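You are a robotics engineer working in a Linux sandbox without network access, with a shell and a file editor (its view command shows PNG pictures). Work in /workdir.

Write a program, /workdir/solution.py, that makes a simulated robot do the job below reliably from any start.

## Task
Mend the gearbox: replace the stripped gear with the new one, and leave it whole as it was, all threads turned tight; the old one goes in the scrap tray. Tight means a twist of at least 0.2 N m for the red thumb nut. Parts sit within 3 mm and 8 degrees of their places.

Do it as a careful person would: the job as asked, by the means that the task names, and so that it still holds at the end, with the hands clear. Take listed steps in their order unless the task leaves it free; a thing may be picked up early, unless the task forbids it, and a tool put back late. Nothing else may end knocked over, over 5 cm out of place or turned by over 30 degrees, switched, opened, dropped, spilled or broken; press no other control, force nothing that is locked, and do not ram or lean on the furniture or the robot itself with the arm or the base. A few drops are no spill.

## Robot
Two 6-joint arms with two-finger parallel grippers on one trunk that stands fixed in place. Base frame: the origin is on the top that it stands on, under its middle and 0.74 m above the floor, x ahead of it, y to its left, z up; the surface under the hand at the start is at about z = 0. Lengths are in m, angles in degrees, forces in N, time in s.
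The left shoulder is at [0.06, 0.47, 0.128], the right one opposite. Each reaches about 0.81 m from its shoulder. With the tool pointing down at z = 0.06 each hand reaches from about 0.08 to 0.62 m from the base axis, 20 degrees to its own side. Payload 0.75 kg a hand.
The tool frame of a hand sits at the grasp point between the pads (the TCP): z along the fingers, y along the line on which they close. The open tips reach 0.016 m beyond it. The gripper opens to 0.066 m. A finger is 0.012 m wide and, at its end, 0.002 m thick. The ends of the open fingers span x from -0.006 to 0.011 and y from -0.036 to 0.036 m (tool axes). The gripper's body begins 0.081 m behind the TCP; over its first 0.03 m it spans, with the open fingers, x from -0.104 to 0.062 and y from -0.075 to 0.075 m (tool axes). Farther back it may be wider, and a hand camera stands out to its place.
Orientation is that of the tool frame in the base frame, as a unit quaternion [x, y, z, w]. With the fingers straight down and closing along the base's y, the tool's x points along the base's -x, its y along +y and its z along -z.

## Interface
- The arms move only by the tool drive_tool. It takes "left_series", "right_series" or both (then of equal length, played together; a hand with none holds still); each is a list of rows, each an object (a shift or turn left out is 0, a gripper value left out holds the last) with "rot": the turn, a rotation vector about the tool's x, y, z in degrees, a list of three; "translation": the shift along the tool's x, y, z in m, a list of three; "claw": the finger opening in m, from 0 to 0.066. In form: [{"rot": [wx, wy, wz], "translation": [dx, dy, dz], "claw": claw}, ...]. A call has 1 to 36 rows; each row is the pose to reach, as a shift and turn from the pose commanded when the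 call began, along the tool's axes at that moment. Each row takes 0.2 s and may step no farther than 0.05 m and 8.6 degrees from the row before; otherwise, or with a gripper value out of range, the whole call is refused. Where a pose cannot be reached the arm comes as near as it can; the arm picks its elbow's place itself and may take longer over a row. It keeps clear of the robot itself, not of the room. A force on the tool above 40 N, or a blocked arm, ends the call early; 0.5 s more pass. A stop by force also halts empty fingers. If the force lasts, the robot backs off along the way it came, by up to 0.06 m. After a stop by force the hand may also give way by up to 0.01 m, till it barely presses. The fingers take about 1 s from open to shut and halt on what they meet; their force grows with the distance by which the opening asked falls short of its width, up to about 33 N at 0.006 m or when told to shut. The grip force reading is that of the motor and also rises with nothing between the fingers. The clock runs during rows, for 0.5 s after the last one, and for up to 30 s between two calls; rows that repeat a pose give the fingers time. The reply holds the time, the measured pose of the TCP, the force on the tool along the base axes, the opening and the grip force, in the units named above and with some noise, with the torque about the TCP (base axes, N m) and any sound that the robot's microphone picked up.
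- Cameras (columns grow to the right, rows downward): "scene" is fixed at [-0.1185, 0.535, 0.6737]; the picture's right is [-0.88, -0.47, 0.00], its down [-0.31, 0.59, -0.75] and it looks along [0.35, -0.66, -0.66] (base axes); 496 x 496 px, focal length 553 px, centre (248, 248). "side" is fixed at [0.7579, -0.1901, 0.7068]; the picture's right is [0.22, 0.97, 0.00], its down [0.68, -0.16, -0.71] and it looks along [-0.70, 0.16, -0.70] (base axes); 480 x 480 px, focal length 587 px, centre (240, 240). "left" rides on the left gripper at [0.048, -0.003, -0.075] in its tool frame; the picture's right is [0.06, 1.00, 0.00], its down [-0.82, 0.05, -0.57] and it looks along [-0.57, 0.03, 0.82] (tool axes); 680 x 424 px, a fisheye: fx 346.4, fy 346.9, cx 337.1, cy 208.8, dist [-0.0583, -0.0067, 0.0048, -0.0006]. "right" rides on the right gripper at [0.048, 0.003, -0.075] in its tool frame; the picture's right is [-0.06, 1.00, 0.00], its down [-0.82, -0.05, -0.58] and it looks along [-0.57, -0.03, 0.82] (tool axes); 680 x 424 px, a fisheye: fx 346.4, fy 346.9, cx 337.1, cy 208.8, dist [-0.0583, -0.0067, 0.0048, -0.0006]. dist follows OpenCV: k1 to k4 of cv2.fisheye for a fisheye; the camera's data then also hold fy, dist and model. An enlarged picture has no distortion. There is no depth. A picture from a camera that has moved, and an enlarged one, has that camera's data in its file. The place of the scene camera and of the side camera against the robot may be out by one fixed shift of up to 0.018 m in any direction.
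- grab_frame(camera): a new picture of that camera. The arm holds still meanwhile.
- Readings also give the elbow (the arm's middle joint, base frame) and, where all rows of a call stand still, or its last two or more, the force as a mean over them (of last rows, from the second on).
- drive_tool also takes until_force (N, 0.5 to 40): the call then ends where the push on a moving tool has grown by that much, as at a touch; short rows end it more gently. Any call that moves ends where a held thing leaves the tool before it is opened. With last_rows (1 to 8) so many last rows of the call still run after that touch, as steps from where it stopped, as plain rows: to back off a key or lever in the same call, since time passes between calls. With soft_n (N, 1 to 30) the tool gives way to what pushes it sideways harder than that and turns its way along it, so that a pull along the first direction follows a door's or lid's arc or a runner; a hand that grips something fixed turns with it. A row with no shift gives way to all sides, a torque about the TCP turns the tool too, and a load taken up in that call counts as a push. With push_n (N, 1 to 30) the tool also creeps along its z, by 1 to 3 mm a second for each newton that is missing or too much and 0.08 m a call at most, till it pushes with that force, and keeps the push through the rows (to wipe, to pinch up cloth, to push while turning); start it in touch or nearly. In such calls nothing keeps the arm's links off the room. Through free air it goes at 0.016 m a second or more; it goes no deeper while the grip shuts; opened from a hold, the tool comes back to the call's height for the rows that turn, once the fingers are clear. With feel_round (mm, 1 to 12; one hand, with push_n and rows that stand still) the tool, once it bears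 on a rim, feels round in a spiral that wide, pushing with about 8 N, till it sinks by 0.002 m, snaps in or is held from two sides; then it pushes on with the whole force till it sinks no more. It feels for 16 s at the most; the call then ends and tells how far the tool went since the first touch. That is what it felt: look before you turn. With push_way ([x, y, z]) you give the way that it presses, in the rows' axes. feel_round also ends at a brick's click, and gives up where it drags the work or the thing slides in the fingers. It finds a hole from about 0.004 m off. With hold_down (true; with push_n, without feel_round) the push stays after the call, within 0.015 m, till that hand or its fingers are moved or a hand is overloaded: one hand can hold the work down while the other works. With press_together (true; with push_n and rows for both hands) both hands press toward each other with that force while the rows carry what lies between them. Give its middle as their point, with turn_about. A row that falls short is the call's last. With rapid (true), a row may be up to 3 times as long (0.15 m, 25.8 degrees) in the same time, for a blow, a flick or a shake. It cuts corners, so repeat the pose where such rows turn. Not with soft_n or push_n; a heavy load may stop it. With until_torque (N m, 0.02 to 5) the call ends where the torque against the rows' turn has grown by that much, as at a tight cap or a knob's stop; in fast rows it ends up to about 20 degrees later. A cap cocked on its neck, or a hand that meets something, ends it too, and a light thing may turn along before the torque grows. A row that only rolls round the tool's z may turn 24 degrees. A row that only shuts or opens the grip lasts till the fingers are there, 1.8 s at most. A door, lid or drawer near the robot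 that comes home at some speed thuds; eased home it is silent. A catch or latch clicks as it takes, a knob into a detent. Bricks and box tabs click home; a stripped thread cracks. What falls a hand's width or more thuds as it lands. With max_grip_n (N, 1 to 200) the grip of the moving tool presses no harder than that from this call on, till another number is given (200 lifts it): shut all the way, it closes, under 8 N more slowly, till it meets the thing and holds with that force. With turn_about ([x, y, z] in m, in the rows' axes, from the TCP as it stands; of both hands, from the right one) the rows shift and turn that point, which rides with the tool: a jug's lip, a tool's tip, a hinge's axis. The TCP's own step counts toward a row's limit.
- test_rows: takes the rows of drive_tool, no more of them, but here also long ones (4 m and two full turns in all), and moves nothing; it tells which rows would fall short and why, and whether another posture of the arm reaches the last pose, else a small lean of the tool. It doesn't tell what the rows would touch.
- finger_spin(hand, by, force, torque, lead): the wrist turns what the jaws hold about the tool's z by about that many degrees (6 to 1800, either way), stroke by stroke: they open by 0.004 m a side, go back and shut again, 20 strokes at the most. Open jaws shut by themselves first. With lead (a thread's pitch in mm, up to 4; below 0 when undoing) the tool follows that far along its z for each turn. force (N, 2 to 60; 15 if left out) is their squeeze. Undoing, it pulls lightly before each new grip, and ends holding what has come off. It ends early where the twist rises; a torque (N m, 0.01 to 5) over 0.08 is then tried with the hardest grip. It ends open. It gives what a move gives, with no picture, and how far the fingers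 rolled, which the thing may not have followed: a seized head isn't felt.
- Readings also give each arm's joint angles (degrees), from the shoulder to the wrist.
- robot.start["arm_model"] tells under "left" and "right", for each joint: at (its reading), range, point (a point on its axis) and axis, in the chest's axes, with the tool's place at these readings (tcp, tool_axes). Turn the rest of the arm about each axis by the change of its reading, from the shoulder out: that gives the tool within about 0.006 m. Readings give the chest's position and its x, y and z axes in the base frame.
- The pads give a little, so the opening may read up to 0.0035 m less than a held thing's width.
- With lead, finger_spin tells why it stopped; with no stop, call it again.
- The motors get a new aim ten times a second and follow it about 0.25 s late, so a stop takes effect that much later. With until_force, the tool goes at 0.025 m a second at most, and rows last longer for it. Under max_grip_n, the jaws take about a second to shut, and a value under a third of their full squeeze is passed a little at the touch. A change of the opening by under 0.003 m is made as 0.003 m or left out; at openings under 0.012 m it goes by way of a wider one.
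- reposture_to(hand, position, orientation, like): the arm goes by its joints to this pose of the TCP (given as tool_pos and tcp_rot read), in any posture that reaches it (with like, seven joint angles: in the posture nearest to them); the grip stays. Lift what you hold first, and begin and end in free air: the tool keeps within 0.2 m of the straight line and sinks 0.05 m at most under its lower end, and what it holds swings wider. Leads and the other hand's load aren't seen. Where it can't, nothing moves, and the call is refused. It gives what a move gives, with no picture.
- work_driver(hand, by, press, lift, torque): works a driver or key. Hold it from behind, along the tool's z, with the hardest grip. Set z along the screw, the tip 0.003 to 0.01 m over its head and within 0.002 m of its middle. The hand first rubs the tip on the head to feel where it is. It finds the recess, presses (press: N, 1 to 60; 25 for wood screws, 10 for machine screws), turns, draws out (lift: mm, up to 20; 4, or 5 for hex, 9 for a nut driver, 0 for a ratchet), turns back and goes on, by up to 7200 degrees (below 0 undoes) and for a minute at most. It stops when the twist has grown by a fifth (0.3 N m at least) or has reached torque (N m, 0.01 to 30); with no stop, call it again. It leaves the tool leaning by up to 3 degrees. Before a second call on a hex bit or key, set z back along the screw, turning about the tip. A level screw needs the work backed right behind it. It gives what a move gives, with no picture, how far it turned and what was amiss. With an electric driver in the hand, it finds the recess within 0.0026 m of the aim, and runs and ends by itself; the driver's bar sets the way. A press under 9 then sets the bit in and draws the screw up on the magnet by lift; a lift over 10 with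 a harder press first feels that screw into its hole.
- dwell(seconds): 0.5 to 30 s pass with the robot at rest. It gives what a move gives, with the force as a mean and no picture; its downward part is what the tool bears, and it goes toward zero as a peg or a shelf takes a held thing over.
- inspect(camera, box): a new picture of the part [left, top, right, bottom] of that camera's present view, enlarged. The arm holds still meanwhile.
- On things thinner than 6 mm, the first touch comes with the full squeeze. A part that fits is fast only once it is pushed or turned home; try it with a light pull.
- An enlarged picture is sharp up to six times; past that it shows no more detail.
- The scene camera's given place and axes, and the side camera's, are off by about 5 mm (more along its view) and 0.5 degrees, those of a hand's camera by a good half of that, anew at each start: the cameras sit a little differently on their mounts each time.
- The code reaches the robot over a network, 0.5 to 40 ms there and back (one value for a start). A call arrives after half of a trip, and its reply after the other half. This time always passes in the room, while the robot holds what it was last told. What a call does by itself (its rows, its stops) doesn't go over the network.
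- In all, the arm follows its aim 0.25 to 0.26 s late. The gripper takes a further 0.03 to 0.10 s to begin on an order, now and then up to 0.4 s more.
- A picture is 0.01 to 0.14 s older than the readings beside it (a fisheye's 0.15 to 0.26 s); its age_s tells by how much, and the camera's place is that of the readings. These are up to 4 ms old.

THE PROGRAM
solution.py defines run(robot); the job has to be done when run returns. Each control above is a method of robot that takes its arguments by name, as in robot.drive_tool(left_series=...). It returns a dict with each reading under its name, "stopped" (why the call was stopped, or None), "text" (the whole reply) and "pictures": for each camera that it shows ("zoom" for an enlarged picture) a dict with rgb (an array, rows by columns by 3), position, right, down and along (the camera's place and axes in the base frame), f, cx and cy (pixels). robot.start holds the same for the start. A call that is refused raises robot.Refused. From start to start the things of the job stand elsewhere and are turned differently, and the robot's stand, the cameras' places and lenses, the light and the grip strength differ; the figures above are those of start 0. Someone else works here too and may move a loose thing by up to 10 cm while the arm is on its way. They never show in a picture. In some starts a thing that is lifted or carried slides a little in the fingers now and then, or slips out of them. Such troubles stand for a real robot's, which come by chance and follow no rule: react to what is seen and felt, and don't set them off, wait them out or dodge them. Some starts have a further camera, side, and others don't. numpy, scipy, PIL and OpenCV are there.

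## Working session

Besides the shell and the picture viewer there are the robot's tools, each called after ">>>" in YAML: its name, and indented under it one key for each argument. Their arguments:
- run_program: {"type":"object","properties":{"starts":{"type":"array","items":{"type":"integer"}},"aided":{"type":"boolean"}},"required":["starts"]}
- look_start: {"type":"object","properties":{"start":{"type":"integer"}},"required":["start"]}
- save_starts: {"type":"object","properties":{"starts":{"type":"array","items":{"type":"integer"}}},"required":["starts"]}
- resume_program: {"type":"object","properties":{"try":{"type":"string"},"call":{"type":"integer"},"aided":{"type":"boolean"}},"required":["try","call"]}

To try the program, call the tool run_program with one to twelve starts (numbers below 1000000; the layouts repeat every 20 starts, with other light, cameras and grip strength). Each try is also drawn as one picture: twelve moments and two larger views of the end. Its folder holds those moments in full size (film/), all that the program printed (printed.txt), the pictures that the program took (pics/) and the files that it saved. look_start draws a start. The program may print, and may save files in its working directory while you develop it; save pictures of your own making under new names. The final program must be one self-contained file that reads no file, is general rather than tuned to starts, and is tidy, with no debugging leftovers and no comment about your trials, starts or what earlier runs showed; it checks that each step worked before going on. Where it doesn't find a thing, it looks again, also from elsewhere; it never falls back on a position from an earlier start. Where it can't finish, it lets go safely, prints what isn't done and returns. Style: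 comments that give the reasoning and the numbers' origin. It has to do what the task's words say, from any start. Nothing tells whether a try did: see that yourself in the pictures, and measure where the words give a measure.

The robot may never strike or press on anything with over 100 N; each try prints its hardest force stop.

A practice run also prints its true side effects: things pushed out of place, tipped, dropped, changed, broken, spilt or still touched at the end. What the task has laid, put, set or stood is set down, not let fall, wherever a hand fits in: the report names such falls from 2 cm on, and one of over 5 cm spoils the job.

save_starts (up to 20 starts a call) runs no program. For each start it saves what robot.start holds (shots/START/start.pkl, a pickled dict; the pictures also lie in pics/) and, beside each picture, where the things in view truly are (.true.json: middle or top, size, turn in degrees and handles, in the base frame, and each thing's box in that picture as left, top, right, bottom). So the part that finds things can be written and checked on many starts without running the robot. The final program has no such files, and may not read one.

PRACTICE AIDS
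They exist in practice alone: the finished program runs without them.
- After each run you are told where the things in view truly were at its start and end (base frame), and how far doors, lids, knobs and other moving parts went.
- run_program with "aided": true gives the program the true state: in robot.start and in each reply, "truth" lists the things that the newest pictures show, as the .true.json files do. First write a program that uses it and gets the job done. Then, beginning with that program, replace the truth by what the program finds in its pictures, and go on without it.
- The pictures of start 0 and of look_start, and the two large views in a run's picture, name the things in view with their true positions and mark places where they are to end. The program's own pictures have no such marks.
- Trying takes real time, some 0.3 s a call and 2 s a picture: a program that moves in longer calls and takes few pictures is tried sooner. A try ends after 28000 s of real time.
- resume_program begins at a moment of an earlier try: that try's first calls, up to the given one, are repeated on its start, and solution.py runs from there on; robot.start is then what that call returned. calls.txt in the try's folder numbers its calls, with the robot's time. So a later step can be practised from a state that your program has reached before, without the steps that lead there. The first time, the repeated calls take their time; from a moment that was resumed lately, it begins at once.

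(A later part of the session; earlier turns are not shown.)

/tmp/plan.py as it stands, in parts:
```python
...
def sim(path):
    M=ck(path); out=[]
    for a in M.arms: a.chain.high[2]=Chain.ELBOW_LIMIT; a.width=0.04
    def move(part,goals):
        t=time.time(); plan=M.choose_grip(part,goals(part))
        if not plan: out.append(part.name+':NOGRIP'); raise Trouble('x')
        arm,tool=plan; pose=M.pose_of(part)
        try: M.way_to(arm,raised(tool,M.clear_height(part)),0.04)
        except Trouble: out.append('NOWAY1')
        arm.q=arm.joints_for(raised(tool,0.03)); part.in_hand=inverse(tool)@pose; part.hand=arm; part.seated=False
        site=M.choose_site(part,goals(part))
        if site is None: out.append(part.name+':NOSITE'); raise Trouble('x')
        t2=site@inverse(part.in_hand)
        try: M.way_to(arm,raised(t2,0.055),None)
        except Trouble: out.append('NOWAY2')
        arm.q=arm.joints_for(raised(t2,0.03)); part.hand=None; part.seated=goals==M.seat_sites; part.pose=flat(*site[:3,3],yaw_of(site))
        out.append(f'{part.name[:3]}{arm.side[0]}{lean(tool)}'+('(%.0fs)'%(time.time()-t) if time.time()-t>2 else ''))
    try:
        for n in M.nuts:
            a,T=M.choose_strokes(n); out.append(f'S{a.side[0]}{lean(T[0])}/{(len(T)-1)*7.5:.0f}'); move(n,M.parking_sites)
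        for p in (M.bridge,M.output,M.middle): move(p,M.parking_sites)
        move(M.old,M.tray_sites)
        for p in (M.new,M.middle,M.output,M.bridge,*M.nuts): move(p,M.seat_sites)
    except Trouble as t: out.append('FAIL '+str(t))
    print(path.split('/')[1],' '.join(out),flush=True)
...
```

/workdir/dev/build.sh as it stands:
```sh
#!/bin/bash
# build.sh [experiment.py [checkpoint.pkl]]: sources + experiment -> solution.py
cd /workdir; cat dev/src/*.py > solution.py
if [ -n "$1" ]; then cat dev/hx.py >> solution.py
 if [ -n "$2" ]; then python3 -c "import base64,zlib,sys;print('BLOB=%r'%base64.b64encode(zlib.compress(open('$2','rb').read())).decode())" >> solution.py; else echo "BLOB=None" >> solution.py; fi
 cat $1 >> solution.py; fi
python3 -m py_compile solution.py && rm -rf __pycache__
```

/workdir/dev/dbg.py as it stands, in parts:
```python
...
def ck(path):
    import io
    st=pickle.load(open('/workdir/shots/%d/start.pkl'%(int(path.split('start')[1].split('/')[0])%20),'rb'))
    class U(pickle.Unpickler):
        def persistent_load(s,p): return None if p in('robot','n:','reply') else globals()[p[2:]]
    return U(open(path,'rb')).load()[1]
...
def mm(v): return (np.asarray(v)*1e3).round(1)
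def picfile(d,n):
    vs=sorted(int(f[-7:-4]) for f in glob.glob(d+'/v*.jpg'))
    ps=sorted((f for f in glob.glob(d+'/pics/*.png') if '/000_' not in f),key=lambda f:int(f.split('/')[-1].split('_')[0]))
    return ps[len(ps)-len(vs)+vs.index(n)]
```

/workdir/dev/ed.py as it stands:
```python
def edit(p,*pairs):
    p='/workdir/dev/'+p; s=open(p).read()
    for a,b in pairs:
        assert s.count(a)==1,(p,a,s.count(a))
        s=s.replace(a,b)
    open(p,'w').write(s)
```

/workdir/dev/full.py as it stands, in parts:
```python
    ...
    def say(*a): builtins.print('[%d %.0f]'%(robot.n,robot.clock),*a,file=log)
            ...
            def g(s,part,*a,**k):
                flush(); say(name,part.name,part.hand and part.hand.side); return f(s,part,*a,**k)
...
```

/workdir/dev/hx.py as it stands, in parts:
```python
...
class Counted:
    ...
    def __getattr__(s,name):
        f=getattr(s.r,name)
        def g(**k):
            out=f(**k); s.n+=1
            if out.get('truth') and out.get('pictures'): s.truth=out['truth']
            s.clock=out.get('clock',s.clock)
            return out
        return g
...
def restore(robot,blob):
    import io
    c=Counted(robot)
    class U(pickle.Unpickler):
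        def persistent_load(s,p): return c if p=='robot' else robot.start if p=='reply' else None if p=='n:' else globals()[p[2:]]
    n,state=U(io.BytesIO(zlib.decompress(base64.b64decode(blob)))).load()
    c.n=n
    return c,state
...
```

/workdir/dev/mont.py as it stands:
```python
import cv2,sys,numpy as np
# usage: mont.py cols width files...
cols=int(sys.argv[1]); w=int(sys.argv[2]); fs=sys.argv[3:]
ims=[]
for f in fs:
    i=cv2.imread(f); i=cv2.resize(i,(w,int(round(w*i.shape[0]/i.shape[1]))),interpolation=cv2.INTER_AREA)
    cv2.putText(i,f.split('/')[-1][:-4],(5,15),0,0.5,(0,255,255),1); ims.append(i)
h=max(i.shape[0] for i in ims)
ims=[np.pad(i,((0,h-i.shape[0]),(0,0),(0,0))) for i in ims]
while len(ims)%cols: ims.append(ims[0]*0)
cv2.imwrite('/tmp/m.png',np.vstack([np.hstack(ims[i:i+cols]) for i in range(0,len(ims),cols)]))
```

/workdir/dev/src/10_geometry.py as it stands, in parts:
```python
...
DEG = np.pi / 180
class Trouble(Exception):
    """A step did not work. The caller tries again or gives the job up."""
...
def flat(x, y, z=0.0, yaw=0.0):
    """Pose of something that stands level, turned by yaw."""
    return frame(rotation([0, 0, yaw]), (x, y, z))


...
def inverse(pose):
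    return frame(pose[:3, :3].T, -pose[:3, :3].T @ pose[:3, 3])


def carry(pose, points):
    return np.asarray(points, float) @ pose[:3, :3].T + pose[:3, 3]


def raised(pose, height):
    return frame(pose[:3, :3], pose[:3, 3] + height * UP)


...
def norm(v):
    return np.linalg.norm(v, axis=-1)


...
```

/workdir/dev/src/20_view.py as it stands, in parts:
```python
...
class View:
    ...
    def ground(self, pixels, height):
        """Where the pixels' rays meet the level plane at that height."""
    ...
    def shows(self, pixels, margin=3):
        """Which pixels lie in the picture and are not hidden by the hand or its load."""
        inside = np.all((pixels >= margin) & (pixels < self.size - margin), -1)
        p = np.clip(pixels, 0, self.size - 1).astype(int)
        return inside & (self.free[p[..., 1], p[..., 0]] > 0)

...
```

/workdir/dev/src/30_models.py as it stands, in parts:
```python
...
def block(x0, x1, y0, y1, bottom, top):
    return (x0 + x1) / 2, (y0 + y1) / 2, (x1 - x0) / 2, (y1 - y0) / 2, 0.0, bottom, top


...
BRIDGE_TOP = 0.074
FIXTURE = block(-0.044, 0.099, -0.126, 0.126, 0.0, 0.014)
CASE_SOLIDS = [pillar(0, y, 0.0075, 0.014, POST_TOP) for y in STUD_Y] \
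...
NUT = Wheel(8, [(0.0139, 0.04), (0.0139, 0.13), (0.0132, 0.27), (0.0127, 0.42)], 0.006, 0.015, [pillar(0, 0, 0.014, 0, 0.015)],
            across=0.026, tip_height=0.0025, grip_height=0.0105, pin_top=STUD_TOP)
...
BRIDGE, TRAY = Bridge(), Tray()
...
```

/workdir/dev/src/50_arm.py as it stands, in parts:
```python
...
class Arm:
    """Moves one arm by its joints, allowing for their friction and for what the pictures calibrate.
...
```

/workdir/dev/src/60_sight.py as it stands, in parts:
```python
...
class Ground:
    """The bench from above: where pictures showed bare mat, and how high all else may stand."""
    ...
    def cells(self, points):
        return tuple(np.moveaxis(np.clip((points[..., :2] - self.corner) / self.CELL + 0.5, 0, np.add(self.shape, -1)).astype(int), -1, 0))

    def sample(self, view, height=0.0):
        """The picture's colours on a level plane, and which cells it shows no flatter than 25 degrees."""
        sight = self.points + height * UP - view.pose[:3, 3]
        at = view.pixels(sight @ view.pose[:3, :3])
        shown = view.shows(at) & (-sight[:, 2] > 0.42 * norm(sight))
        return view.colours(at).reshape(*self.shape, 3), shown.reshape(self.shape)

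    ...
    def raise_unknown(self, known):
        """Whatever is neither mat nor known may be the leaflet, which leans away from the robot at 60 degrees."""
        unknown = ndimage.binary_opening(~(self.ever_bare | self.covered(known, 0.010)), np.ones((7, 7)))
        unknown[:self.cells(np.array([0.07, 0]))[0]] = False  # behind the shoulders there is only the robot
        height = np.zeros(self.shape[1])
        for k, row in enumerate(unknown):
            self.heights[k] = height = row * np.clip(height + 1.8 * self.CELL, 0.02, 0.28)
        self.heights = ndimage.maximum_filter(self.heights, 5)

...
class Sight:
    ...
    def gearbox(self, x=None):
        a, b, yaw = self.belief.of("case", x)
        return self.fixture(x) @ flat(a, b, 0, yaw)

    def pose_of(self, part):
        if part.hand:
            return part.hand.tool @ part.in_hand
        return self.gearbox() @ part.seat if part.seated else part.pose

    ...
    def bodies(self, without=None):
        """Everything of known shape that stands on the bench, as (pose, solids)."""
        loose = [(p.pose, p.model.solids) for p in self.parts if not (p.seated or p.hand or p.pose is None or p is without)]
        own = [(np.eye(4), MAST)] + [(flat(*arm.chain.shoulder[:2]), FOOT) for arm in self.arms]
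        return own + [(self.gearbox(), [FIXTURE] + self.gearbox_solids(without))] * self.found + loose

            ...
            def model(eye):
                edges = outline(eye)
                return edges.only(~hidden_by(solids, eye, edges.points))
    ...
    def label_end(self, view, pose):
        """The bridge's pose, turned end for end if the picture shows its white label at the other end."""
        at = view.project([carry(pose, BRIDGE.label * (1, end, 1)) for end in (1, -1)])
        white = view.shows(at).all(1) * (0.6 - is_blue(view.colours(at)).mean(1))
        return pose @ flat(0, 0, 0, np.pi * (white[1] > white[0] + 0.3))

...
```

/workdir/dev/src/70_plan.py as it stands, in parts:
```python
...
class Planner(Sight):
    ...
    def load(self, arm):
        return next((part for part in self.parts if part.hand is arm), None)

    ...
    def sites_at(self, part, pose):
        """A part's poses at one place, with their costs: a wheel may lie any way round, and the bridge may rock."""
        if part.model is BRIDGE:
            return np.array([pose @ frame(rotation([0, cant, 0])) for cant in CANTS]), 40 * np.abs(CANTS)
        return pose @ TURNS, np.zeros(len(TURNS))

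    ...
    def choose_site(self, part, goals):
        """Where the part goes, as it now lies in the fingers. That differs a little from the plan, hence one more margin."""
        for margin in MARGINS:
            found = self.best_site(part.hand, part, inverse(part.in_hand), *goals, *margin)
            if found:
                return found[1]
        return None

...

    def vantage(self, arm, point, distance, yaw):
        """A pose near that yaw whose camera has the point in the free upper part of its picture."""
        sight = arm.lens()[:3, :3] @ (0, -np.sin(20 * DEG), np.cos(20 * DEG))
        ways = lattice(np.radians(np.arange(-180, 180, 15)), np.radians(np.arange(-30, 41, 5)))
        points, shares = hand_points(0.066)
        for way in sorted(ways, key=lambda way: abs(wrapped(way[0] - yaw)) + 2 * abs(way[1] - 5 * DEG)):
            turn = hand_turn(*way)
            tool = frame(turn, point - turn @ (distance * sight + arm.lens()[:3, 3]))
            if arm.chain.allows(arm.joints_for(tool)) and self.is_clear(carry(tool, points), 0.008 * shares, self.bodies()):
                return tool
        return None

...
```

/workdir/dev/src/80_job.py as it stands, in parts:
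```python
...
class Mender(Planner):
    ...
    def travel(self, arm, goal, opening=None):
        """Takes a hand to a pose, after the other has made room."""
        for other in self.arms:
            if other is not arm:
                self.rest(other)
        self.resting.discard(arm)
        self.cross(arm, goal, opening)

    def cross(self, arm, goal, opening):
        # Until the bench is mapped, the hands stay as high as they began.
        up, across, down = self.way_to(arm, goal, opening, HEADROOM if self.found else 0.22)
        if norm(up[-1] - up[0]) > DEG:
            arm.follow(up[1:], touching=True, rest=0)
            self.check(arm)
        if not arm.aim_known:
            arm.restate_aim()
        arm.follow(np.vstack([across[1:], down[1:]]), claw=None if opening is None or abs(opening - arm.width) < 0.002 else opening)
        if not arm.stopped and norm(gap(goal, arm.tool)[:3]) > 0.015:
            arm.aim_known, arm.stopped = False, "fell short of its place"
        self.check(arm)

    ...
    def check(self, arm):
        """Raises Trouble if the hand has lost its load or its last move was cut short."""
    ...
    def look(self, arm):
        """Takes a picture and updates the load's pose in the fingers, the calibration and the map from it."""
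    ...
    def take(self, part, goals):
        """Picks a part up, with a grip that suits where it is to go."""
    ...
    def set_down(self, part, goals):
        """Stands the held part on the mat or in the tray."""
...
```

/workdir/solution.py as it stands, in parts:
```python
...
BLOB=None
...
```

```bash
cd /workdir; cat > dev/tl.sh <<'E'
#!/bin/bash
# tl.sh run before after : log round troubles
grep -v "  v[0-9]\|twist\|on pin\|CK " /workdir/runs/$1/log.txt | grep -B${2:-4} -A${3:-3} TROUBLE | cut -c1-140
E
chmod +x dev/tl.sh; for r in 52 58 51; do echo == $r; dev/tl.sh 035_start$r 5 4; done; for r in 42 43 47; do echo == $r; dev/tl.sh 035_start$r 2 4; done; cat dev/mv.py
```

```text
== 52
[214 615]    part second nut 0.87 [0.  0.7 0.8] z 0.8
[214 615] take bridge None
[218 625]    part bridge 0.84 [ 0.1 -0.1  0.2] z 65.2
[224 636] set_down bridge right
[228 645]    load bridge 0.82 [ 0.6 -0.4  0.1] tilt 0.4 w 29.5 10
[234 662] TROUBLE the right hand was stopped by force
[234 662] set_down bridge right
[239 668]    load bridge 0.82 [-0.  -0.1  0.1] tilt 0.5 w 29.5 10
[241 677] TROUBLE the right hand was stopped by force
[241 677] set_down bridge right
[246 683]    load bridge 0.81 [-0.   0.  -0.1] tilt 0.3 w 29.5 10
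[251 697] TROUBLE the right hand was stopped by force
[251 697] set_down bridge right
[256 705]    load bridge 0.81 [ 0.1  0.  -0.1] tilt 0.1 w 29.5 10
[261 718]    lowered 0.3 [ 1.3 -8.7 32.7]
[265 722]    part bridge 0.98 [-0.  -0.1  1.4] z 1.4
--
[339 863]    caught -10.0 [0.1 1.6 3.9] True
[342 869]    lowered -0.2 [ 2.4  1.  14.5]
[346 875]    part new gear 0.66 [-0.2  0.1  0.3] z 20.3
[346 875] take middle gear None
[350 884]    part middle gear 0.0 [0. 0. 0.] z 0.7
[350 884] TROUBLE the middle gear is not where it was
[350 884] search middle gear None
[354 892] take middle gear None
[357 896]    part middle gear 0.93 [1.2 0.4 0.4] z 0.4
[360 901] put_on middle gear right
== 58
[197 438]    load output gear 0.96 [-0.4  0.1  0.4] tilt 0.2 w 19.8 1
[200 443]    lowered -0.9 [-0.5 -2.2 22.1]
[204 448]    part output gear 0.98 [ 0.  -0.8  0. ] z 0.0
[204 448] take middle gear None
[208 455]    part middle gear 0.8 [ 0.   0.6 -0.5] z 30.5
[214 464] TROUBLE the fingers do not get down round the middle gear
[214 464] take middle gear None
[218 469]    part middle gear 0.81 [ 0.   0.6 -0.8] z 30.2
[224 480] set_down middle gear right
[228 486]    load middle gear 0.97 [-0.3 -0.2  0.3] tilt 0.2 w 19.5 1
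== 51
[318 818]    load new gear 0.53 [-0.6  0.5  0.3] tilt 0.6 w 19.5 10
[319 822] set_down new gear right
[323 828]    load new gear 0.99 [-0.6  0.6  0.2] tilt 0.4 w 19.5 1
[326 833]    lowered 0.1 [ 1.1  2.6 26.7]
[330 838]    part new gear 0.97 [ 0.1 -0.2  0.7] z 0.7
[330 838] TROUBLE the new gear does not go on
[330 838] take new gear None
[334 843]    part new gear 0.96 [-0.1 -0.1 -0.1] z 0.6
[337 848] put_on new gear right
[341 854]    load new gear 0.62 [-0.1  0.3  0.3] tilt 0.5 w 19.5 10
[343 861]    caught -10.6 [-0.6  1.2  3.6] True
[345 866]    lowered 0.4 [ 2.7  3.5 10. ]
[349 871]    part new gear 0.24 [ 2.6 -0.1  4.6] z 24.6
[349 871] TROUBLE the new gear is not where it was
[349 871] search new gear None
[353 876]    part new gear 0.6 [0.1 0.4 1. ] z 21.0
[353 876] take middle gear None
[357 884]    part middle gear 0.93 [ 0.2  0.1 -0.2] z -0.7
== 42
[257 534] take new gear None
[262 544]    part new gear 0.19 [-1.3 -2.1  0.7] z 0.7
[262 544] TROUBLE the new gear is not where it was
[262 544] search new gear None
[266 550] take new gear None
[269 555]    part new gear 0.98 [1.3 1.9 0.2] z 0.2
[278 566] put_on new gear right
== 43
[312 632] take output gear None
[317 643]    part output gear 0.12 [6.3 6.4 0.5] z 1.0
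[317 643] TROUBLE the output gear is not where it was
[317 643] search output gear None
[321 650] take output gear None
[324 654]    part output gear 0.95 [-3.1 -0.   0.7] z 0.7
[329 661] put_on output gear right
== 47
[316 734] take output gear None
[320 741]    part output gear 0.17 [10.6 -9.8  0.4] z 1.1
[320 741] TROUBLE the output gear is not where it was
[320 741] search output gear None
[324 747] take output gear None
[327 751]    part output gear 0.96 [-2.5  1.6  0.2] z 0.2
[330 756] put_on output gear right
# mv.py run first last : prints the moves (drive_tool calls) with aim/actual tool positions as read
import sys; sys.path.insert(0,'/workdir/dev')
exec(open('/workdir/dev/dbg.py').read())
import re
d=glob.glob('/workdir/runs/'+sys.argv[1]+'*')[0] if '_' not in sys.argv[1] else '/workdir/runs/'+sys.argv[1]; a,b=int(sys.argv[2]),int(sys.argv[3])
S=int(re.search(r'start(\d+)',d).group(1))%20
st=pickle.load(open(f'/workdir/shots/{S}/start.pkl','rb')); C={s:Chain(st,s) for s in('left','right')}
L=pickle.load(open(d+'/moves.pkl','rb'))
ns=[int(l.split()[0]) for l in open(d+'/calls.txt') if 'drive_tool' in l][-len(L):]
np.set_printoptions(precision=1,suppress=True,linewidth=220)
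for n,(side,path,q,f,t,w,stop,*_) in zip(ns,L):
    if a<=n<=b:
        P=C[side].pose(q); A=C[side].pose(path[-1]); A0=C[side].pose(path[-1]-Arm.sag(type('a',(),{'chain':C[side]}),q))
        print(n,side[0],len(path)-1,'at',P[:3,3]*1e3,'aim-sag',(A0[:3,3]-P[:3,3])*1e3,'lag',(path[-1]-q)/DEG,'F',f,'T',np.round(t*100).astype(int),'w%.1f'%(w*1e3),'y%.0f l%.0f'%(np.degrees(np.arctan2(-P[0,1],P[1,1])),np.degrees(np.arccos(-P[2,2]))),(stop or '')[:30])
```

```bash
cd /workdir; python3 dev/mv.py 035_start52 229 262 | cut -c1-200; python3 dev/mv.py 035_start58 209 215| cut -c1-200; python3 dev/mont.py 3 620 runs/035_start52/v228.jpg runs/035_start52/v256.jpg runs/035_start52/v265.jpg runs/035_start51/v318.jpg runs/035_start51/v341.jpg runs/035_start51/v349.jpg
```

```text
229 r 6 at [ 321.6 -412.9   26.7] aim-sag [-3.7  0.7 -4.7] lag [-0.1 -0.1  0.1  0.3  0.1 -0.6] F [-1.8  0.8  7.6] T [-47 -83   0] w29.5 y-31 l30 
230 r 6 at [ 322.7 -411.7   24.5] aim-sag [ -5.1  -0.5 -13.4] lag [-0.3  1.5  0.2  0.4 -0.7 -1.7] F [-19.1   2.4  28.2] T [-221 -505  -96] w29.5 y-32 l29 
231 r 5 at [ 322.5 -411.7   25.7] aim-sag [-1.1 -0.5 -9.4] lag [-0.2  1.1 -0.5  0.1 -0.3 -1.2] F [-18.    2.4  13.4] T [-114 -275  -66] w29.5 y-32 l30 
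232 r 7 at [ 323.  -411.8   24. ] aim-sag [ -5.6  -1.6 -12.3] lag [-0.2  1.4  0.  -0.2 -0.2 -1.3] F [-12.8   3.3  23.5] T [-169 -419  -89] w29.5 y-32 l29 
233 r 7 at [ 323.  -411.9   24. ] aim-sag [ -0.6  -1.2 -12.8] lag [-0.2  1.8 -0.7  0.  -0.5 -1.5] F [-30.3   3.8  21.8] T [-176 -458 -118] w29.5 y-32 l29 
234 r 9 at [ 323.6 -410.7   23.7] aim-sag [ -1.6  -2.5 -16.6] lag [-0.4  2.3 -0.4 -0.1 -1.  -2.4] F [-2.3  0.3  3.3] T [ -58 -131  -13] w29.5 y-32 l29 was stopped by force
235 r 7 at [ 325.3 -410.   130.2] aim-sag [-0.7 -0.2  3.3] lag [ 0.1 -1.3 -0.6 -0.2  0.7  0.6] F [ 0.7  0.3 -5.2] T [  0 -22  -3] w29.5 y-32 l28 
237 r 8 at [ 342.4 -432.    69.7] aim-sag [-3.9 -1.4 -5.7] lag [-0.2 -0.5  0.5 -0.1 -0.3 -0.5] F [1.  0.6 2.9] T [ 6 18 -3] w29.5 y-31 l30 
240 r 6 at [ 342.4 -431.5   36.7] aim-sag [ -5.   -1.1 -14.5] lag [-0.4  1.3  0.4  0.3 -0.9 -1.2] F [-12.1   3.6  28.7] T [-222 -401  -48] w29.5 y-31 l29 
241 r 9 at [ 343.2 -431.1   34.2] aim-sag [ -6.1  -2.  -23. ] lag [-0.5  3.1  0.1  0.1 -1.2 -1.5] F [-3.1  0.5  4.7] T [ -75 -140  -11] w29.5 y-31 l28 was stopped by force
242 r 6 at [ 343.7 -431.3  132.8] aim-sag [0.5 0.1 2.5] lag [ 0.1 -1.  -0.8 -0.   0.7  0.3] F [ 0.8  0.4 -5.2] T [ -2 -24  -3] w29.5 y-31 l28 
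244 r 7 at [ 320.6 -431.    71.8] aim-sag [-2.4 -1.3 -6.7] lag [-0.4  0.2  0.1  0.1 -0.2 -0.5] F [0.5 0.1 3.5] T [-4 24  7] w29.5 y-31 l30 
247 r 6 at [ 320.8 -434.4   27.4] aim-sag [-3.4  1.  -5.6] lag [-0.1 -0.   0.2  0.3 -0.2 -0.1] F [1.  0.  2.7] T [-4 20  3] w29.5 y-31 l30 
248 r 6 at [ 322.2 -433.1   23.6] aim-sag [ -5.5   1.8 -12.8] lag [ 0.1  1.4  0.2  0.3 -0.6 -1.5] F [-15.3   0.1  26. ] T [-194 -471 -106] w29.5 y-31 l29 
249 r 5 at [ 322.1 -433.1   24.1] aim-sag [ 0.3 -0.7 -9.3] lag [-0.3  1.1 -0.6  0.3 -0.4 -1.3] F [-24.9   4.3  17. ] T [-141 -343  -78] w29.5 y-31 l29 
250 r 7 at [ 322.2 -432.9   24.1] aim-sag [  0.2  -0.8 -12.4] lag [-0.4  1.5 -0.5  0.4 -0.9 -1.7] F [-24.7   2.8  21.5] T [-157 -376  -82] w29.5 y-31 l29 
251 r 9 at [ 322.9 -432.9   22.7] aim-sag [ -5.6  -0.7 -16.3] lag [-0.3  2.2  0.   0.2 -0.7 -1.6] F [-1.5  0.8  5.1] T [ -68 -152  -23] w29.5 y-32 l29 was stopped by force
252 r 7 at [ 323.4 -432.4  131.1] aim-sag [ 0.5 -0.4  2.2] lag [ 0.  -1.1 -0.7 -0.1  0.4  0.3] F [ 0.6  0.7 -5. ] T [  0 -28  -8] w29.5 y-31 l28 
254 r 14 at [ 166.3 -336.8   68.7] aim-sag [-2.8  0.8 -2.6] lag [ 0.4 -0.1  0.1  0.3 -0.2  0.2] F [ 1.3 -0.3  2.4] T [-12  15  11] w29.5 y-15 l31 
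257 r 6 at [ 168.5 -336.    27.6] aim-sag [-3.8 -0.1 -3. ] lag [ 0.2 -0.   0.3  0.4 -0.3 -0. ] F [0.9 0.2 3.9] T [-12  14  12] w29.5 y-16 l30 
258 r 6 at [ 167.4 -336.3   17.2] aim-sag [-3.1  0.1 -3.7] lag [ 0.3  0.2  0.1  0.3 -0.5  0.1] F [ 3.9 -1.1 11.1] T [-17  23  16] w29.5 y-16 l30 
259 r 4 at [ 167.4 -336.2   17.2] aim-sag [-2.   0.2 -5. ] lag [ 0.3  0.6  0.1  0.4 -0.9  0.1] F [ 2.1 -3.1 15.8] T [-32  41  32] w29.5 y-16 l30 
260 r 5 at [ 167.5 -335.9   15.9] aim-sag [-3.  -0.5 -6.3] lag [ 0.4  0.8  0.3  0.3 -1.1 -0.4] F [ 1.3 -4.4 24. ] T [-40  49  19] w29.5 y-16 l30 
261 r 5 at [ 167.4 -335.8   15.7] aim-sag [-2.9 -0.3 -7.3] lag [ 0.3  1.   0.3  0.4 -1.4 -0.4] F [ 1.3 -8.7 32.7] T [-55  61  33] w29.5 y-16 l30 
262 r 2 at [ 168.1 -334.1   16.1] aim-sag [-1.1 -1.5 -0.9] lag [-0.  -0.5 -0.1 -0.3  0.1 -0.1] F [ 2.8  1.7 -0.2] T [ 5  1 -4] w41.8 y-17 l30 
209 r 8 at [250.4   3.   75.2] aim-sag [  0.6  -2.9 -12.9] lag [-0.2 -0.3  0.   0.  -0.1 -0.2] F [0.5 2.7 3.7] T [-22  11  -3] w30.9 y65 l1 
210 r 7 at [250.3   2.2  58. ] aim-sag [  0.6  -1.8 -10.4] lag [-0.1 -0.6  0.1 -0.  -0.5 -0.2] F [-3.2 -4.1  1.2] T [-3 -5  0] w30.9 y65 l1 
211 r 3 at [252.2   5.   60.9] aim-sag [ 0.6  0.3 -5.4] lag [-0.1 -0.9 -0.4  0.2 -0.3 -0.2] F [ -3.9 -10.3  -2.4] T [ 9  2 -1] w30.9 y65 l1 
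212 r 3 at [251.8   4.5  60.5] aim-sag [-0.3 -2.2  5.7] lag [-0.1 -2.7  0.6  0.1 -0.3 -0.1] F [ 4.1 11.8 -0.9] T [ 3 -4 -3] w30.9 y65 l1 
213 r 3 at [251.1   2.9  59.2] aim-sag [-0.9 -0.7  6.6] lag [ 0.  -2.6  0.4  0.1 -0.3 -0.2] F [ 4.3 12.9  0.1] T [-25   4  -1] w30.9 y65 l1 
214 r 3 at [252.6   5.2  62.1] aim-sag [-0.8  1.4  6.3] lag [ 0.1 -2.3 -0.1  0.1 -0.3 -0.1] F [-1.8 -4.4 -3.1] T [22 -2 -1] w30.9 y65 l1 
215 r 5 at [252.3   5.2 126.6] aim-sag [ 0.  -0.2 10.5] lag [-0.  -3.   0.3  0.1 -0.6 -0.1] F [ 0.  -1.5 -5.2] T [ 24 -12  -2] w30.9 y65 l1 
```

View /tmp/m.png

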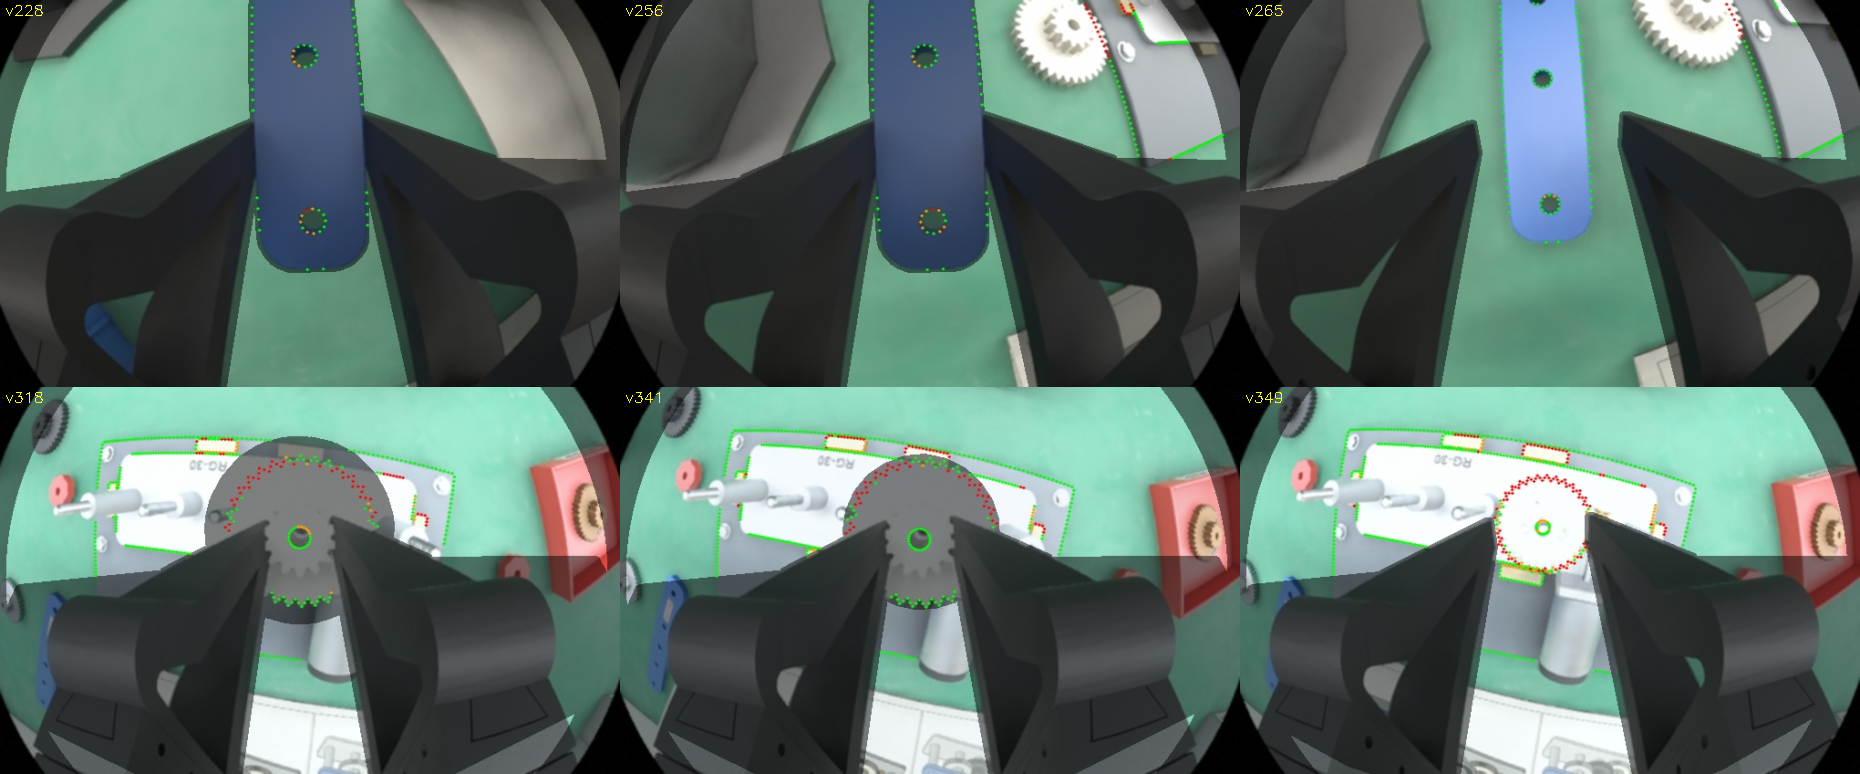

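```bash
cd /workdir; cat > /tmp/a.py <<'E'
exec(open('/workdir/dev/dbg.py').read())
im=cv2.imread(picfile('runs/035_start51',349)); print(im[85:125:4,330,::-1].tolist()); print(im[130,260:300:4,::-1].tolist())
M=ck('runs/035_start52/ck_03.pkl'); g=M.ground
s=g.ever_bare.sum(1); k=np.flatnonzero(s>40).max(); print('far edge',g.corner[0]+k*g.CELL, s[k-2:k+12])
for f in sorted(glob.glob('runs/03[35]*/ck_01.pkl')):
    M=ck(f); g=M.ground; s=g.ever_bare.sum(1); k=np.flatnonzero(s>40).max(); print(f[5:16],'far edge %.3f'%(g.corner[0]+k*g.CELL),'gb %.2f'%M.gearbox()[0,3], s[k-1:k+4],end=' | ')
E
python3 /tmp/a.py
```

```text
[[250, 255, 255], [250, 255, 255], [252, 255, 255], [249, 254, 255], [251, 255, 255], [251, 254, 255], [251, 254, 255], [251, 255, 255], [251, 255, 255], [250, 255, 255]]
[[236, 250, 252], [228, 245, 250], [221, 237, 243], [250, 255, 255], [251, 255, 255], [140, 152, 157], [142, 153, 159], [220, 228, 234], [250, 255, 255], [249, 254, 254]]
far edge 0.4650000000000001 [210 207 103  17  14  16  18  20  20  23  24  26  27  27]
033_start20 far edge 0.613 gb 0.25 [210 200   0   0   0] | 033_start25 far edge 0.618 gb 0.25 [159  86   2   0   0] | 033_start26 far edge 0.570 gb 0.20 [217  63   0   0   0] | 033_start32 far edge 0.465 gb 0.10 [219  47   1   1   6] | 033_start33 far edge 0.698 gb 0.35 [210 210] | 033_start34 far edge 0.545 gb 0.16 [41 43 26 11 11] | 033_start37 far edge 0.568 gb 0.20 [155 119   2   0   0] | 033_start38 far edge 0.623 gb 0.25 [101  55   0   0   0] | 033_start39 far edge 0.568 gb 0.20 [169 102   5   5   7] | 033_start41 far edge 0.520 gb 0.15 [182 133   1   0   0] | 035_start42 far edge 0.573 gb 0.21 [213 202  12   5   4] | 035_start43 far edge 0.620 gb 0.25 [204 105  13   0   0] | 035_start47 far edge 0.523 gb 0.15 [163  81   0   0   0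] | 035_start48 far edge 0.513 gb 0.15 [178 151  16   0   0] | 035_start51 far edge 0.513 gb 0.15 [219 119   8   3   1] | 035_start52 far edge 0.465 gb 0.10 [207 103  17  14  16] | 035_start54 far edge 0.520 gb 0.15 [226  85  11   0   0] | 035_start58 far edge 0.618 gb 0.25 [193 115  12   0   0] | 
```

```bash
cd /workdir/dev; python3 - <<'E'
exec(open('/workdir/dev/ed.py').read())
edit('src/60_sight.py',
('''        """Whatever is neither mat nor known may be the leaflet, which leans away from the robot at 60 degrees."""
''','''        """Gives a height to whatever is neither mat nor known.

        It may be a bin, or the leaflet, which leans away from the robot at 60
        degrees and is 0.27 m high. Behind the mat's far edge stands a wall.
        """
'''),
("np.clip(height + 1.8 * self.CELL, 0.02, 0.28)\n","np.clip(height + 1.8 * self.CELL, 0.07, 0.28)\n        self.heights[np.flatnonzero(self.ever_bare.sum(1) > 40).max():] = 0.28\n"),
)
edit('src/20_view.py',
("""    shown = view.shows(at)
""","""    shown = view.shows(at) & (profile.min((1, 2)) < 240)  # where all is burnt out to white, no edge can show
"""))
edit('src/30_models.py',
("FIXTURE = block(-0.044, 0.099, -0.126, 0.126, 0.0, 0.014)","FIXTURE = [block(-0.044, 0.099, -0.126, 0.126, 0.0, 0.008), block(-0.044, 0.042, -0.126, 0.126, 0.0, 0.014)]  # plate; blocks and bolts"))
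edit('src/60_sight.py',("[FIXTURE] + self","FIXTURE + self"))
edit('src/70_plan.py',
("""    def vantage(self, arm, point, distance, yaw):
        \"\"\"A pose near that yaw whose""","""    def vantage(self, arm, point, distance, yaw, lean=5 * DEG):
        \"\"\"A pose near that yaw and lean whose"""),
("2 * abs(way[1] - 5 * DEG)","2 * abs(way[1] - lean)"))
edit('src/80_job.py',
("""            self.check(arm)
            before, give = height(), arm.give()
""","""            self.check(arm)
            if arm.force[2] > 25:  # more than the joints' friction accounts for
                break
            before, give = height(), arm.give()
"""))
E
sed -i 's/^    for a in M.arms: a.chain.high\[2\]=Chain.ELBOW_LIMIT; a.width=0.04/&\n    M.ground.heights[:]=0; M.ground.raise_unknown([(pose, TRAY.plan if list(solids)==list(TRAY.solids) else solids) for pose, solids in M.bodies()])/' plan.py
cd /workdir; ls runs/03[035]*/ck_01.pkl runs/031_start{21,29,30,35,36}/ck_01.pkl > /tmp/l; (head -15 /tmp/l | xargs python3 dev/plan.py > /tmp/p1 &  tail -n +16 /tmp/l | xargs python3 dev/plan.py > /tmp/p2; wait); cat /tmp/p1 /tmp/p2 | sed 's/(2s)//g' | grep -v "Sl0/180 firl0 Sr0/180 secr0 bri.0 out.0 mid.0 str.0 new.[0-9] mid.0 out.0 bri.0 firl0 secr0"
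cat > dev/drop.py <<'E'
import builtins,traceback
class Sab(Counted):
    """opens the claw in the course of the next crossing"""
    armed=None
    def drive_tool(s,**k):
        key=next(iter(k)); rows=k[key]
        if s.armed is not None and len(rows)>6:
            n=int(s.armed*(len(rows)-4)); s.armed=None
            rows=[dict(r) for r in rows[:n+3]]; rows[n]['claw']=0.066
            Counted.__getattr__(s,'drive_tool')(**{key:rows})
            out=Counted.__getattr__(s,'drive_tool')(**{key:[{'claw':0.0}]}); out['stopped']='slip'; return out
        return Counted.__getattr__(s,'drive_tool')(**k)
def run(robot):
    log=open('log.txt','w',buffering=1)
    c,M=restore(robot,BLOB); c.__class__=Sab; robot=c
    globals()['say']=lambda *a: builtins.print('[%d]'%robot.n,*a,file=log)
    rng=np.random.default_rng(robot.n); data=[]
    follow=Arm.follow; want=[None]
    def f(a,path,touching=False,**k):
        if want[0] is not None and not touching and M.load(a): robot.armed,want[0]=want[0],None
        return follow(a,path,touching,**k)
    Arm.follow=f
    grab=Counted.__getattr__(robot,'grab_frame'); last=[None]
    def g(**k): last[0]=grab(**k); return last[0]
    robot.grab_frame=g
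    for part in [*M.nuts,M.bridge,M.output,M.middle,M.old,M.new]:
        for n in range(4):
            try:
                goals=M.parking_sites if part.seated else M.seat_sites
                seated=part.seated
                M.take(part,goals); arm=part.hand
                site=M.choose_site(part,goals(part))
                want[0]=rng.uniform(0.05,0.55) if seated else rng.uniform(0.3,0.85)
                try: M.travel(arm,raised(site,0.055 if seated else part.model.pin_top+0.012-site[2,3])@inverse(part.in_hand))
                except Trouble as t: say(t)
                if part.hand: say('not dropped'); want[0]=robot.armed=None; M.set_down(part,M.parking_sites); continue
                views=[]
                p=M.vantage(arm,np.r_[part.near,0],0.3,0); M.travel(arm,p,0.066); v=M.look(arm); views.append((last[0]['pictures'][arm.side],v.pose,v.free))
                name='thumb nut' if part.model is NUT else part.name
                ts=[t for t in robot.truth if name in t['name'] and all(o is part or o.model is not NUT or M.pose_of(o) is None or norm(M.pose_of(o)[:2,3]-t['centre'][:2])>0.01 for o in M.parts)]
                if not ts: builtins.print(part.name,'not in view'); break
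                t=ts[0]; at=np.array(t['centre'])
                builtins.print(part.name[:6],'from',mm(carry(inverse(M.gearbox()),np.r_[part.near,0])[:2]).round(),'to',mm(carry(inverse(M.gearbox()),at)).round(),'tilt',t['tilt'],'foot',t['foot_top_z'][0])
                part.pose=flat(*at[:2],t['foot_top_z'][0],(t['yaw']+90)*DEG)
                for yaw in (0,120,-120):
                    p=M.vantage(arm,at,0.15,yaw*DEG,-25*DEG)
                    if p is not None: M.travel(arm,p,0.066); v=M.look(arm); views.append((last[0]['pictures'][arm.side],v.pose,v.free))
                data.append(dict(name=part.name,truth=t,near=part.near,views=views,gearbox=M.gearbox(),others={o.name:(o.seated,M.pose_of(o)) for o in M.parts}))
                if t['tilt']>2 or t['foot_top_z'][0]>0.009: break
                if part is M.bridge: part.pose=M.label_end(v,part.pose)
            except Trouble as t:
                builtins.print(part.name,'trouble',t); want[0]=robot.armed=None
                if part.hand: M.set_down(part,M.parking_sites)
                break
    pickle.dump(data,open('drops.pkl','wb'))
E
grep "CK 03" runs/035_start{42,43,58,54}/log.txt runs/033_start{20,33}/log.txt; dev/build.sh /workdir/dev/drop.py /workdir/runs/035_start43/ck_03.pkl
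```

```text
030_start21 Sr15/120 firr8 Sl0/180 secl0 bril6 outl3 midl5 stripped gear:NOGRIP FAIL x
030_start23 Sl0/180 firl0 Sr0/180 secr0 bril0 outr0(3s) midl0 strl0 newr7 midl0 outr0 bril0 firl0 secr0
030_start27 Sl10/90 firl7 Sr0/180 secr0 brir10 outr2 midr7 strl25 newr20 midr7 outr2 brir10 firl7 secr0
030_start28 Sl10/105 firl7 Sr2/135 secr2 brir15 outr5 midr10 strl25 newr43 midr10 outr5 brir15 firl7 secr2
031_start21 Sl0/180 firl0 Sr15/120 secr7 bril6 outl7 midl5 strl2 newl35 midl5 outl7 bril5 firl0 secr7
031_start29 Sr0/180 firl0 Sr0/180 secr0 brir0 outr0 midr0 strl0 newr2 midr0 outr0 brir0 firl0 secr0
031_start30 Sl0/180 firl0 Sr0/180 secr0 brir0 outr0 midr0 strl3 newr0 midr0 outr0 brir0 firl0 secr0
031_start35 Sl0/180 firl0 Sr0/180 secr0 bril0 outl0 midl0 strl0 newr15 midl0 outl0 bril0 firl0 secr0
033_start25 Sl0/180 firl0 Sr0/180 secr0 brir0 outr0 midr0 strl0 newr0 NOWAY1 NOWAY2 midr0 outr0 brir0 firl0 secr0
033_start32 Sr27/75 firl22 Sr15/98 secr10 brir35 outr13 midl33(3s) strr20 newr20 midl33 outr13 brir35 firl22 secr10
033_start33 Sl0/180 firl0 Sr0/180 secr0 brir0 outr0 midr0 strl5 newr0 midr0 outr0 brir0 firl0 secr0
033_start34 Sl10/120 firl5 Sr0/180 secr0 brir10(3s) outr2 midr7 strl13 newr20 midr7 outr2 brir10 firl5 secr0
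033_start39 Sr0/180 firl0 Sr0/180 secr0 brir0 outr0 midr5 strl0 newr0 midr5 outr0 brir0 firl0 secr0
033_start41 Sl0/180 firl0 Sr15/120 secr7 bril6 outl7 midl5 strl2 newl38 midl5 outl7 bril5 firl0 secr7
035_start47 Sl10/90 firl7 Sr0/180 secr0 brir10 outr2 midr7 strl25 newr20 midr7 outr2 brir10 firl7 secr0
035_start48 Sl10/105 firl7 Sr2/135 secr2 brir15 outr5 midr10 strl25 newr43 midr10 outr5 brir15 firl7 secr2
035_start51 Sl15/98 firl10 Sr2/135 secr2 brir15 outr5 midr10 strl20 newr20 midr10 outr5 brir15 firl10 secr2
035_start52 Sr33/90 firl22 Sr20/120 secr10 brir30 outr13 midr33(3s) strr20 newr20 midr22 outr13 brir30 firl22 secr10
035_start54 Sl10/120 firl5 Sr0/180 secr0 brir10 outr2 midr7 strl20 newr20 midr7 outr2 brir10 firl5 secr0
runs/035_start42/log.txt:[166 377] CK 03 call 166 t 376.9
runs/035_start43/log.txt:[170 381] CK 03 call 170 t 381.1
runs/035_start58/log.txt:[162 374] CK 03 call 162 t 374.0
runs/035_start54/log.txt:[173 473] CK 03 call 173 t 473.2
runs/033_start20/log.txt:[166 375] CK 03 call 166 t 374.9
runs/033_start33/log.txt:[169 380] CK 03 call 169 t 380.2
```

```bash
cd /workdir; python3 dev/mont.py 3 480 runs/030_start21/map.png runs/033_start25/map.png runs/033_start41/map.png
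```

```text
(no output)
```

View /tmp/m.png

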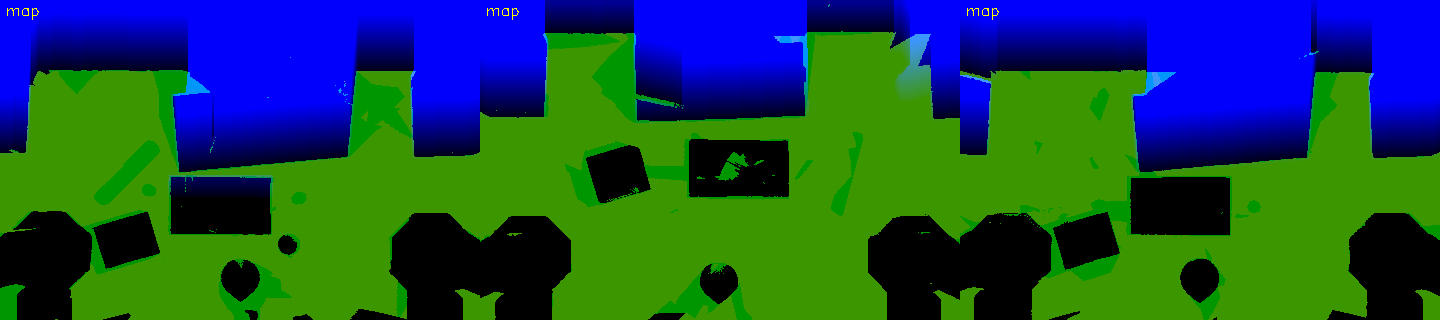

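```bash
cd /workdir/dev; python3 - <<'E'
exec(open('/workdir/dev/ed.py').read())
edit('src/60_sight.py',
("""        unknown[:self.cells""","""        unknown |= ndimage.binary_closing(unknown, np.ones((12, 1)))  # a greenish stripe across it is no gap
        unknown[:self.cells"""))
edit('src/70_plan.py',
("""        if part.model is BRIDGE:
            costs += 0.3""","""        open_air = ndimage.distance_transform_edt(self.ground.heights == 0) * Ground.CELL
        costs += 10 * np.maximum(0.15 - open_air[self.ground.cells(sites[:, :3, 3])], 0)  # the hand's body reaches that far out
        if part.model is BRIDGE:
            costs += 0.3"""))
E
cd /workdir; sed -i '/030_start21/d' /tmp/l; (head -15 /tmp/l | xargs python3 dev/plan.py > /tmp/p1 &  tail -n +16 /tmp/l | xargs python3 dev/plan.py > /tmp/p2; wait); cat /tmp/p1 /tmp/p2 | grep "NO\|FAIL\|start52\|start32\|start25\|start41"; dev/build.sh /workdir/dev/drop.py /workdir/runs/035_start43/ck_03.pkl
```

```text
033_start25 Sl0/180 firl0 Sr0/180 secr0 brir0 outr0 midl0(2s) strl0 newr0 midl0 outr0 brir0 firl0 secr0
033_start32 Sr27/75 firl22 Sr15/98 secr10 brir35 outr13 midl33(3s) strr20 newr20 midl33 outr13 brir35 firl22 secr10
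033_start41 Sl0/180 firl0(2s) Sr15/120 secr7 bril6 outl7(2s) midl5 strl2 newl38 midl5 outl7 bril5 firl0 secr7
035_start52 Sr33/90 firl22(2s) Sr20/120 secr10 brir30(3s) outr13 midr33(2s) strr20 newr20 midr22 outr13 brir30 firl22 secr10
```

>>> resume_program:
  try: "runs/035_start43"
  call: 170
  aided: true

```text
start 43: the program crashed; ended at 719 s after 163 calls; force stops 0; side effects: rg first is still touched; picture: runs/036_start43/film.png
truly, at the start (base frame, m): new gear middle [0.249, -0.145, 0.011], turned -93.0 degrees; middle gear middle [0.25, 0.048, 0.042], turned -90.0 degrees; output gear middle [0.25, 0.012, 0.053], turned -90.0 degrees; bearing bridge middle [0.25, 0.05, 0.07], turned -90.0 degrees; red thumb nut middle [0.25, 0.134, 0.081], turned -90.0 degrees; red thumb nut middle [0.25, -0.034, 0.081], turned -90.0 degrees; stripped gear middle [0.25, 0.084, 0.031], turned -90.0 degrees; scrap tray top [0.27, 0.26, 0.004], turned -105.0 degrees; gearbox case middle [0.281, 0.05, 0.05], turned -90.0 degrees; leaflet middle [0.487, 0.028, 0.133], turned -93.0 degrees; scrap tray middle [0.27, 0.26, 0.015], turned -105.0 degrees; limit switch middle [0.425, 0.56, 0.013], turned -93.0 degrees; parts bin middle [0.5, 0.6, 0.043], turned -92.0 degrees
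truly, at the end (base frame, m): new gear middle [0.25, -0.145, 0.011], turned -93.0 degrees; middle gear middle [0.249, 0.051, 0.082], turned -91.0 degrees; output gear middle [0.206, -0.037, 0.021], turned -93.0 degrees; bearing bridge middle [0.193, 0.123, 0.02], turned -98.0 degrees; red thumb nut middle [0.177, 0.137, 0.008], turned -90.0 degrees; red thumb nut middle [0.043, -0.041, 0.014], turned -81.0 degrees; stripped gear middle [0.25, 0.084, 0.031], turned -90.0 degrees; scrap tray top [0.27, 0.26, 0.004], turned -105.0 degrees; gearbox case middle [0.281, 0.05, 0.05], turned -90.0 degrees; leaflet middle [0.487, 0.028, 0.133], turned -93.0 degrees; scrap tray middle [0.27, 0.26, 0.015], turned -105.0 degrees; parts bin middle [0.5, 0.6, 0.043], turned -92.0 degrees; parts bin middle [0.5, -0.5, 0.043], turned -88.0 degrees; hex bolt middle [0.469, -0.53, 0.009], turned -87.0 degrees
first  from [ 1. 85.] to [-74.  89.   8.] tilt 0 foot 0.0
first nut trouble the fingers do not get down round the first nut
second from [  1. -86.] to [-209.  -89.   14.] tilt 90 foot -0.005
bridge from [-86. 129.] to [-58.  74.  20.] tilt 9 foot 0.0
output from [ -74. -134.] to [-46. -86.  21.] tilt 25 foot -0.001
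middle from [-41.  40.] to [-2.  2. 82.] tilt 17 foot 0.062
stripped gear trouble no hand can take the stripped gear
Traceback (most recent call last):
  File "solution.py", line 1839, in run
    try: M.travel(arm,raised(site,0.055 if seated else part.model.pin_top+0.012-site[2,3])@inverse(part.in_hand))
                                                                                ~~~~^^^^^
TypeError: 'NoneType' object is not subscriptable
```

```bash
cd /workdir; python3 - <<'E'
exec(open('/workdir/dev/ed.py').read())
edit('/workdir/dev/drop.py',("                want[0]=rng","                if site is None: raise Trouble('no site')\n                want[0]=rng"),
("    pickle.dump(data,open('drops.pkl','wb'))\n",""),("                if t['tilt']>2","                pickle.dump(data,open('drops.pkl','wb'))\n                if t['tilt']>2"))
E
ls runs/036_start43/pics/*.png | sed 's/.*\///' | tr '\n' ' '; cat runs/036_start43/log.txt | head -50
```

```text
206_right.png 211_left.png 222_left.png 225_left.png 230_left.png 235_left.png 239_left.png 252_right.png 263_right.png 266_right.png 270_right.png 275_right.png 280_left.png 294_left.png 297_left.png 301_left.png 307_left.png 312_right.png 325_right.png 328_right.png 332_right.png 338_right.png 343_left.png 358_left.png 361_left.png 364_left.png 368_left.png 373_right.png [175]    part first nut 0.95 [-0.3 -0.2 -0.2] z 0.2
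[181] the first nut slipped out of the fingers
[201]    part first nut 0.96 [ 1.2 -0.6  0.2] z 0.2
[213]    part second nut 0.96 [-0.6  0.3  0.4] z 0.3
[219] the second nut slipped out of the fingers
[239]    part bridge 0.88 [ 0.1 -0.4  0.2] z 65.2
[248] the bridge slipped out of the fingers
[269]    part output gear 0.85 [ 0.   0.1 -0.1] z 41.9
[269]       on pin [-0.   0.1  0.1]
[277] the output gear slipped out of the fingers
[298]    part middle gear 0.83 [-0.  -0.5 -0.6] z 30.4
[298]       on pin [-0.1 -0.3  0.2]
[308] the middle gear slipped out of the fingers
[326]    part new gear 0.88 [-1.4  6.7  0.9] z 0.9Traceback (most recent call last):
  File "<stdin>", line 2, in <module>
  File "<string>", line 2, in edit
FileNotFoundError: [Errno 2] No such file or directory: '/workdir/dev//workdir/dev/drop.py'
```

```bash
cd /workdir; python3 - <<'E'
exec(open('/workdir/dev/ed.py').read())
edit('drop.py',("                want[0]=rng","                if site is None: raise Trouble('no site')\n                want[0]=rng"),
("    pickle.dump(data,open('drops.pkl','wb'))\n",""),("                if t['tilt']>2","                pickle.dump(data,open('drops.pkl','wb'))\n                if t['tilt']>2"))
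E
P=runs/036_start43/pics; python3 dev/mont.py 3 560 $P/266_right.png $P/297_left.png $P/328_right.png $P/361_left.png $P/358_left.png $P/239_left.png; python3 dev/mv.py 036_start43 0 1 2>&1 | tail -1; grep -n drive_tool runs/036_start43/calls.txt | sed -n '1,2p' | cut -c1-200
```

```text
FileNotFoundError: [Errno 2] No such file or directory: '/workdir/runs/036_start43/moves.pkl'
2:2 3.9 s drive_tool
5:5 6.9 s drive_tool
```

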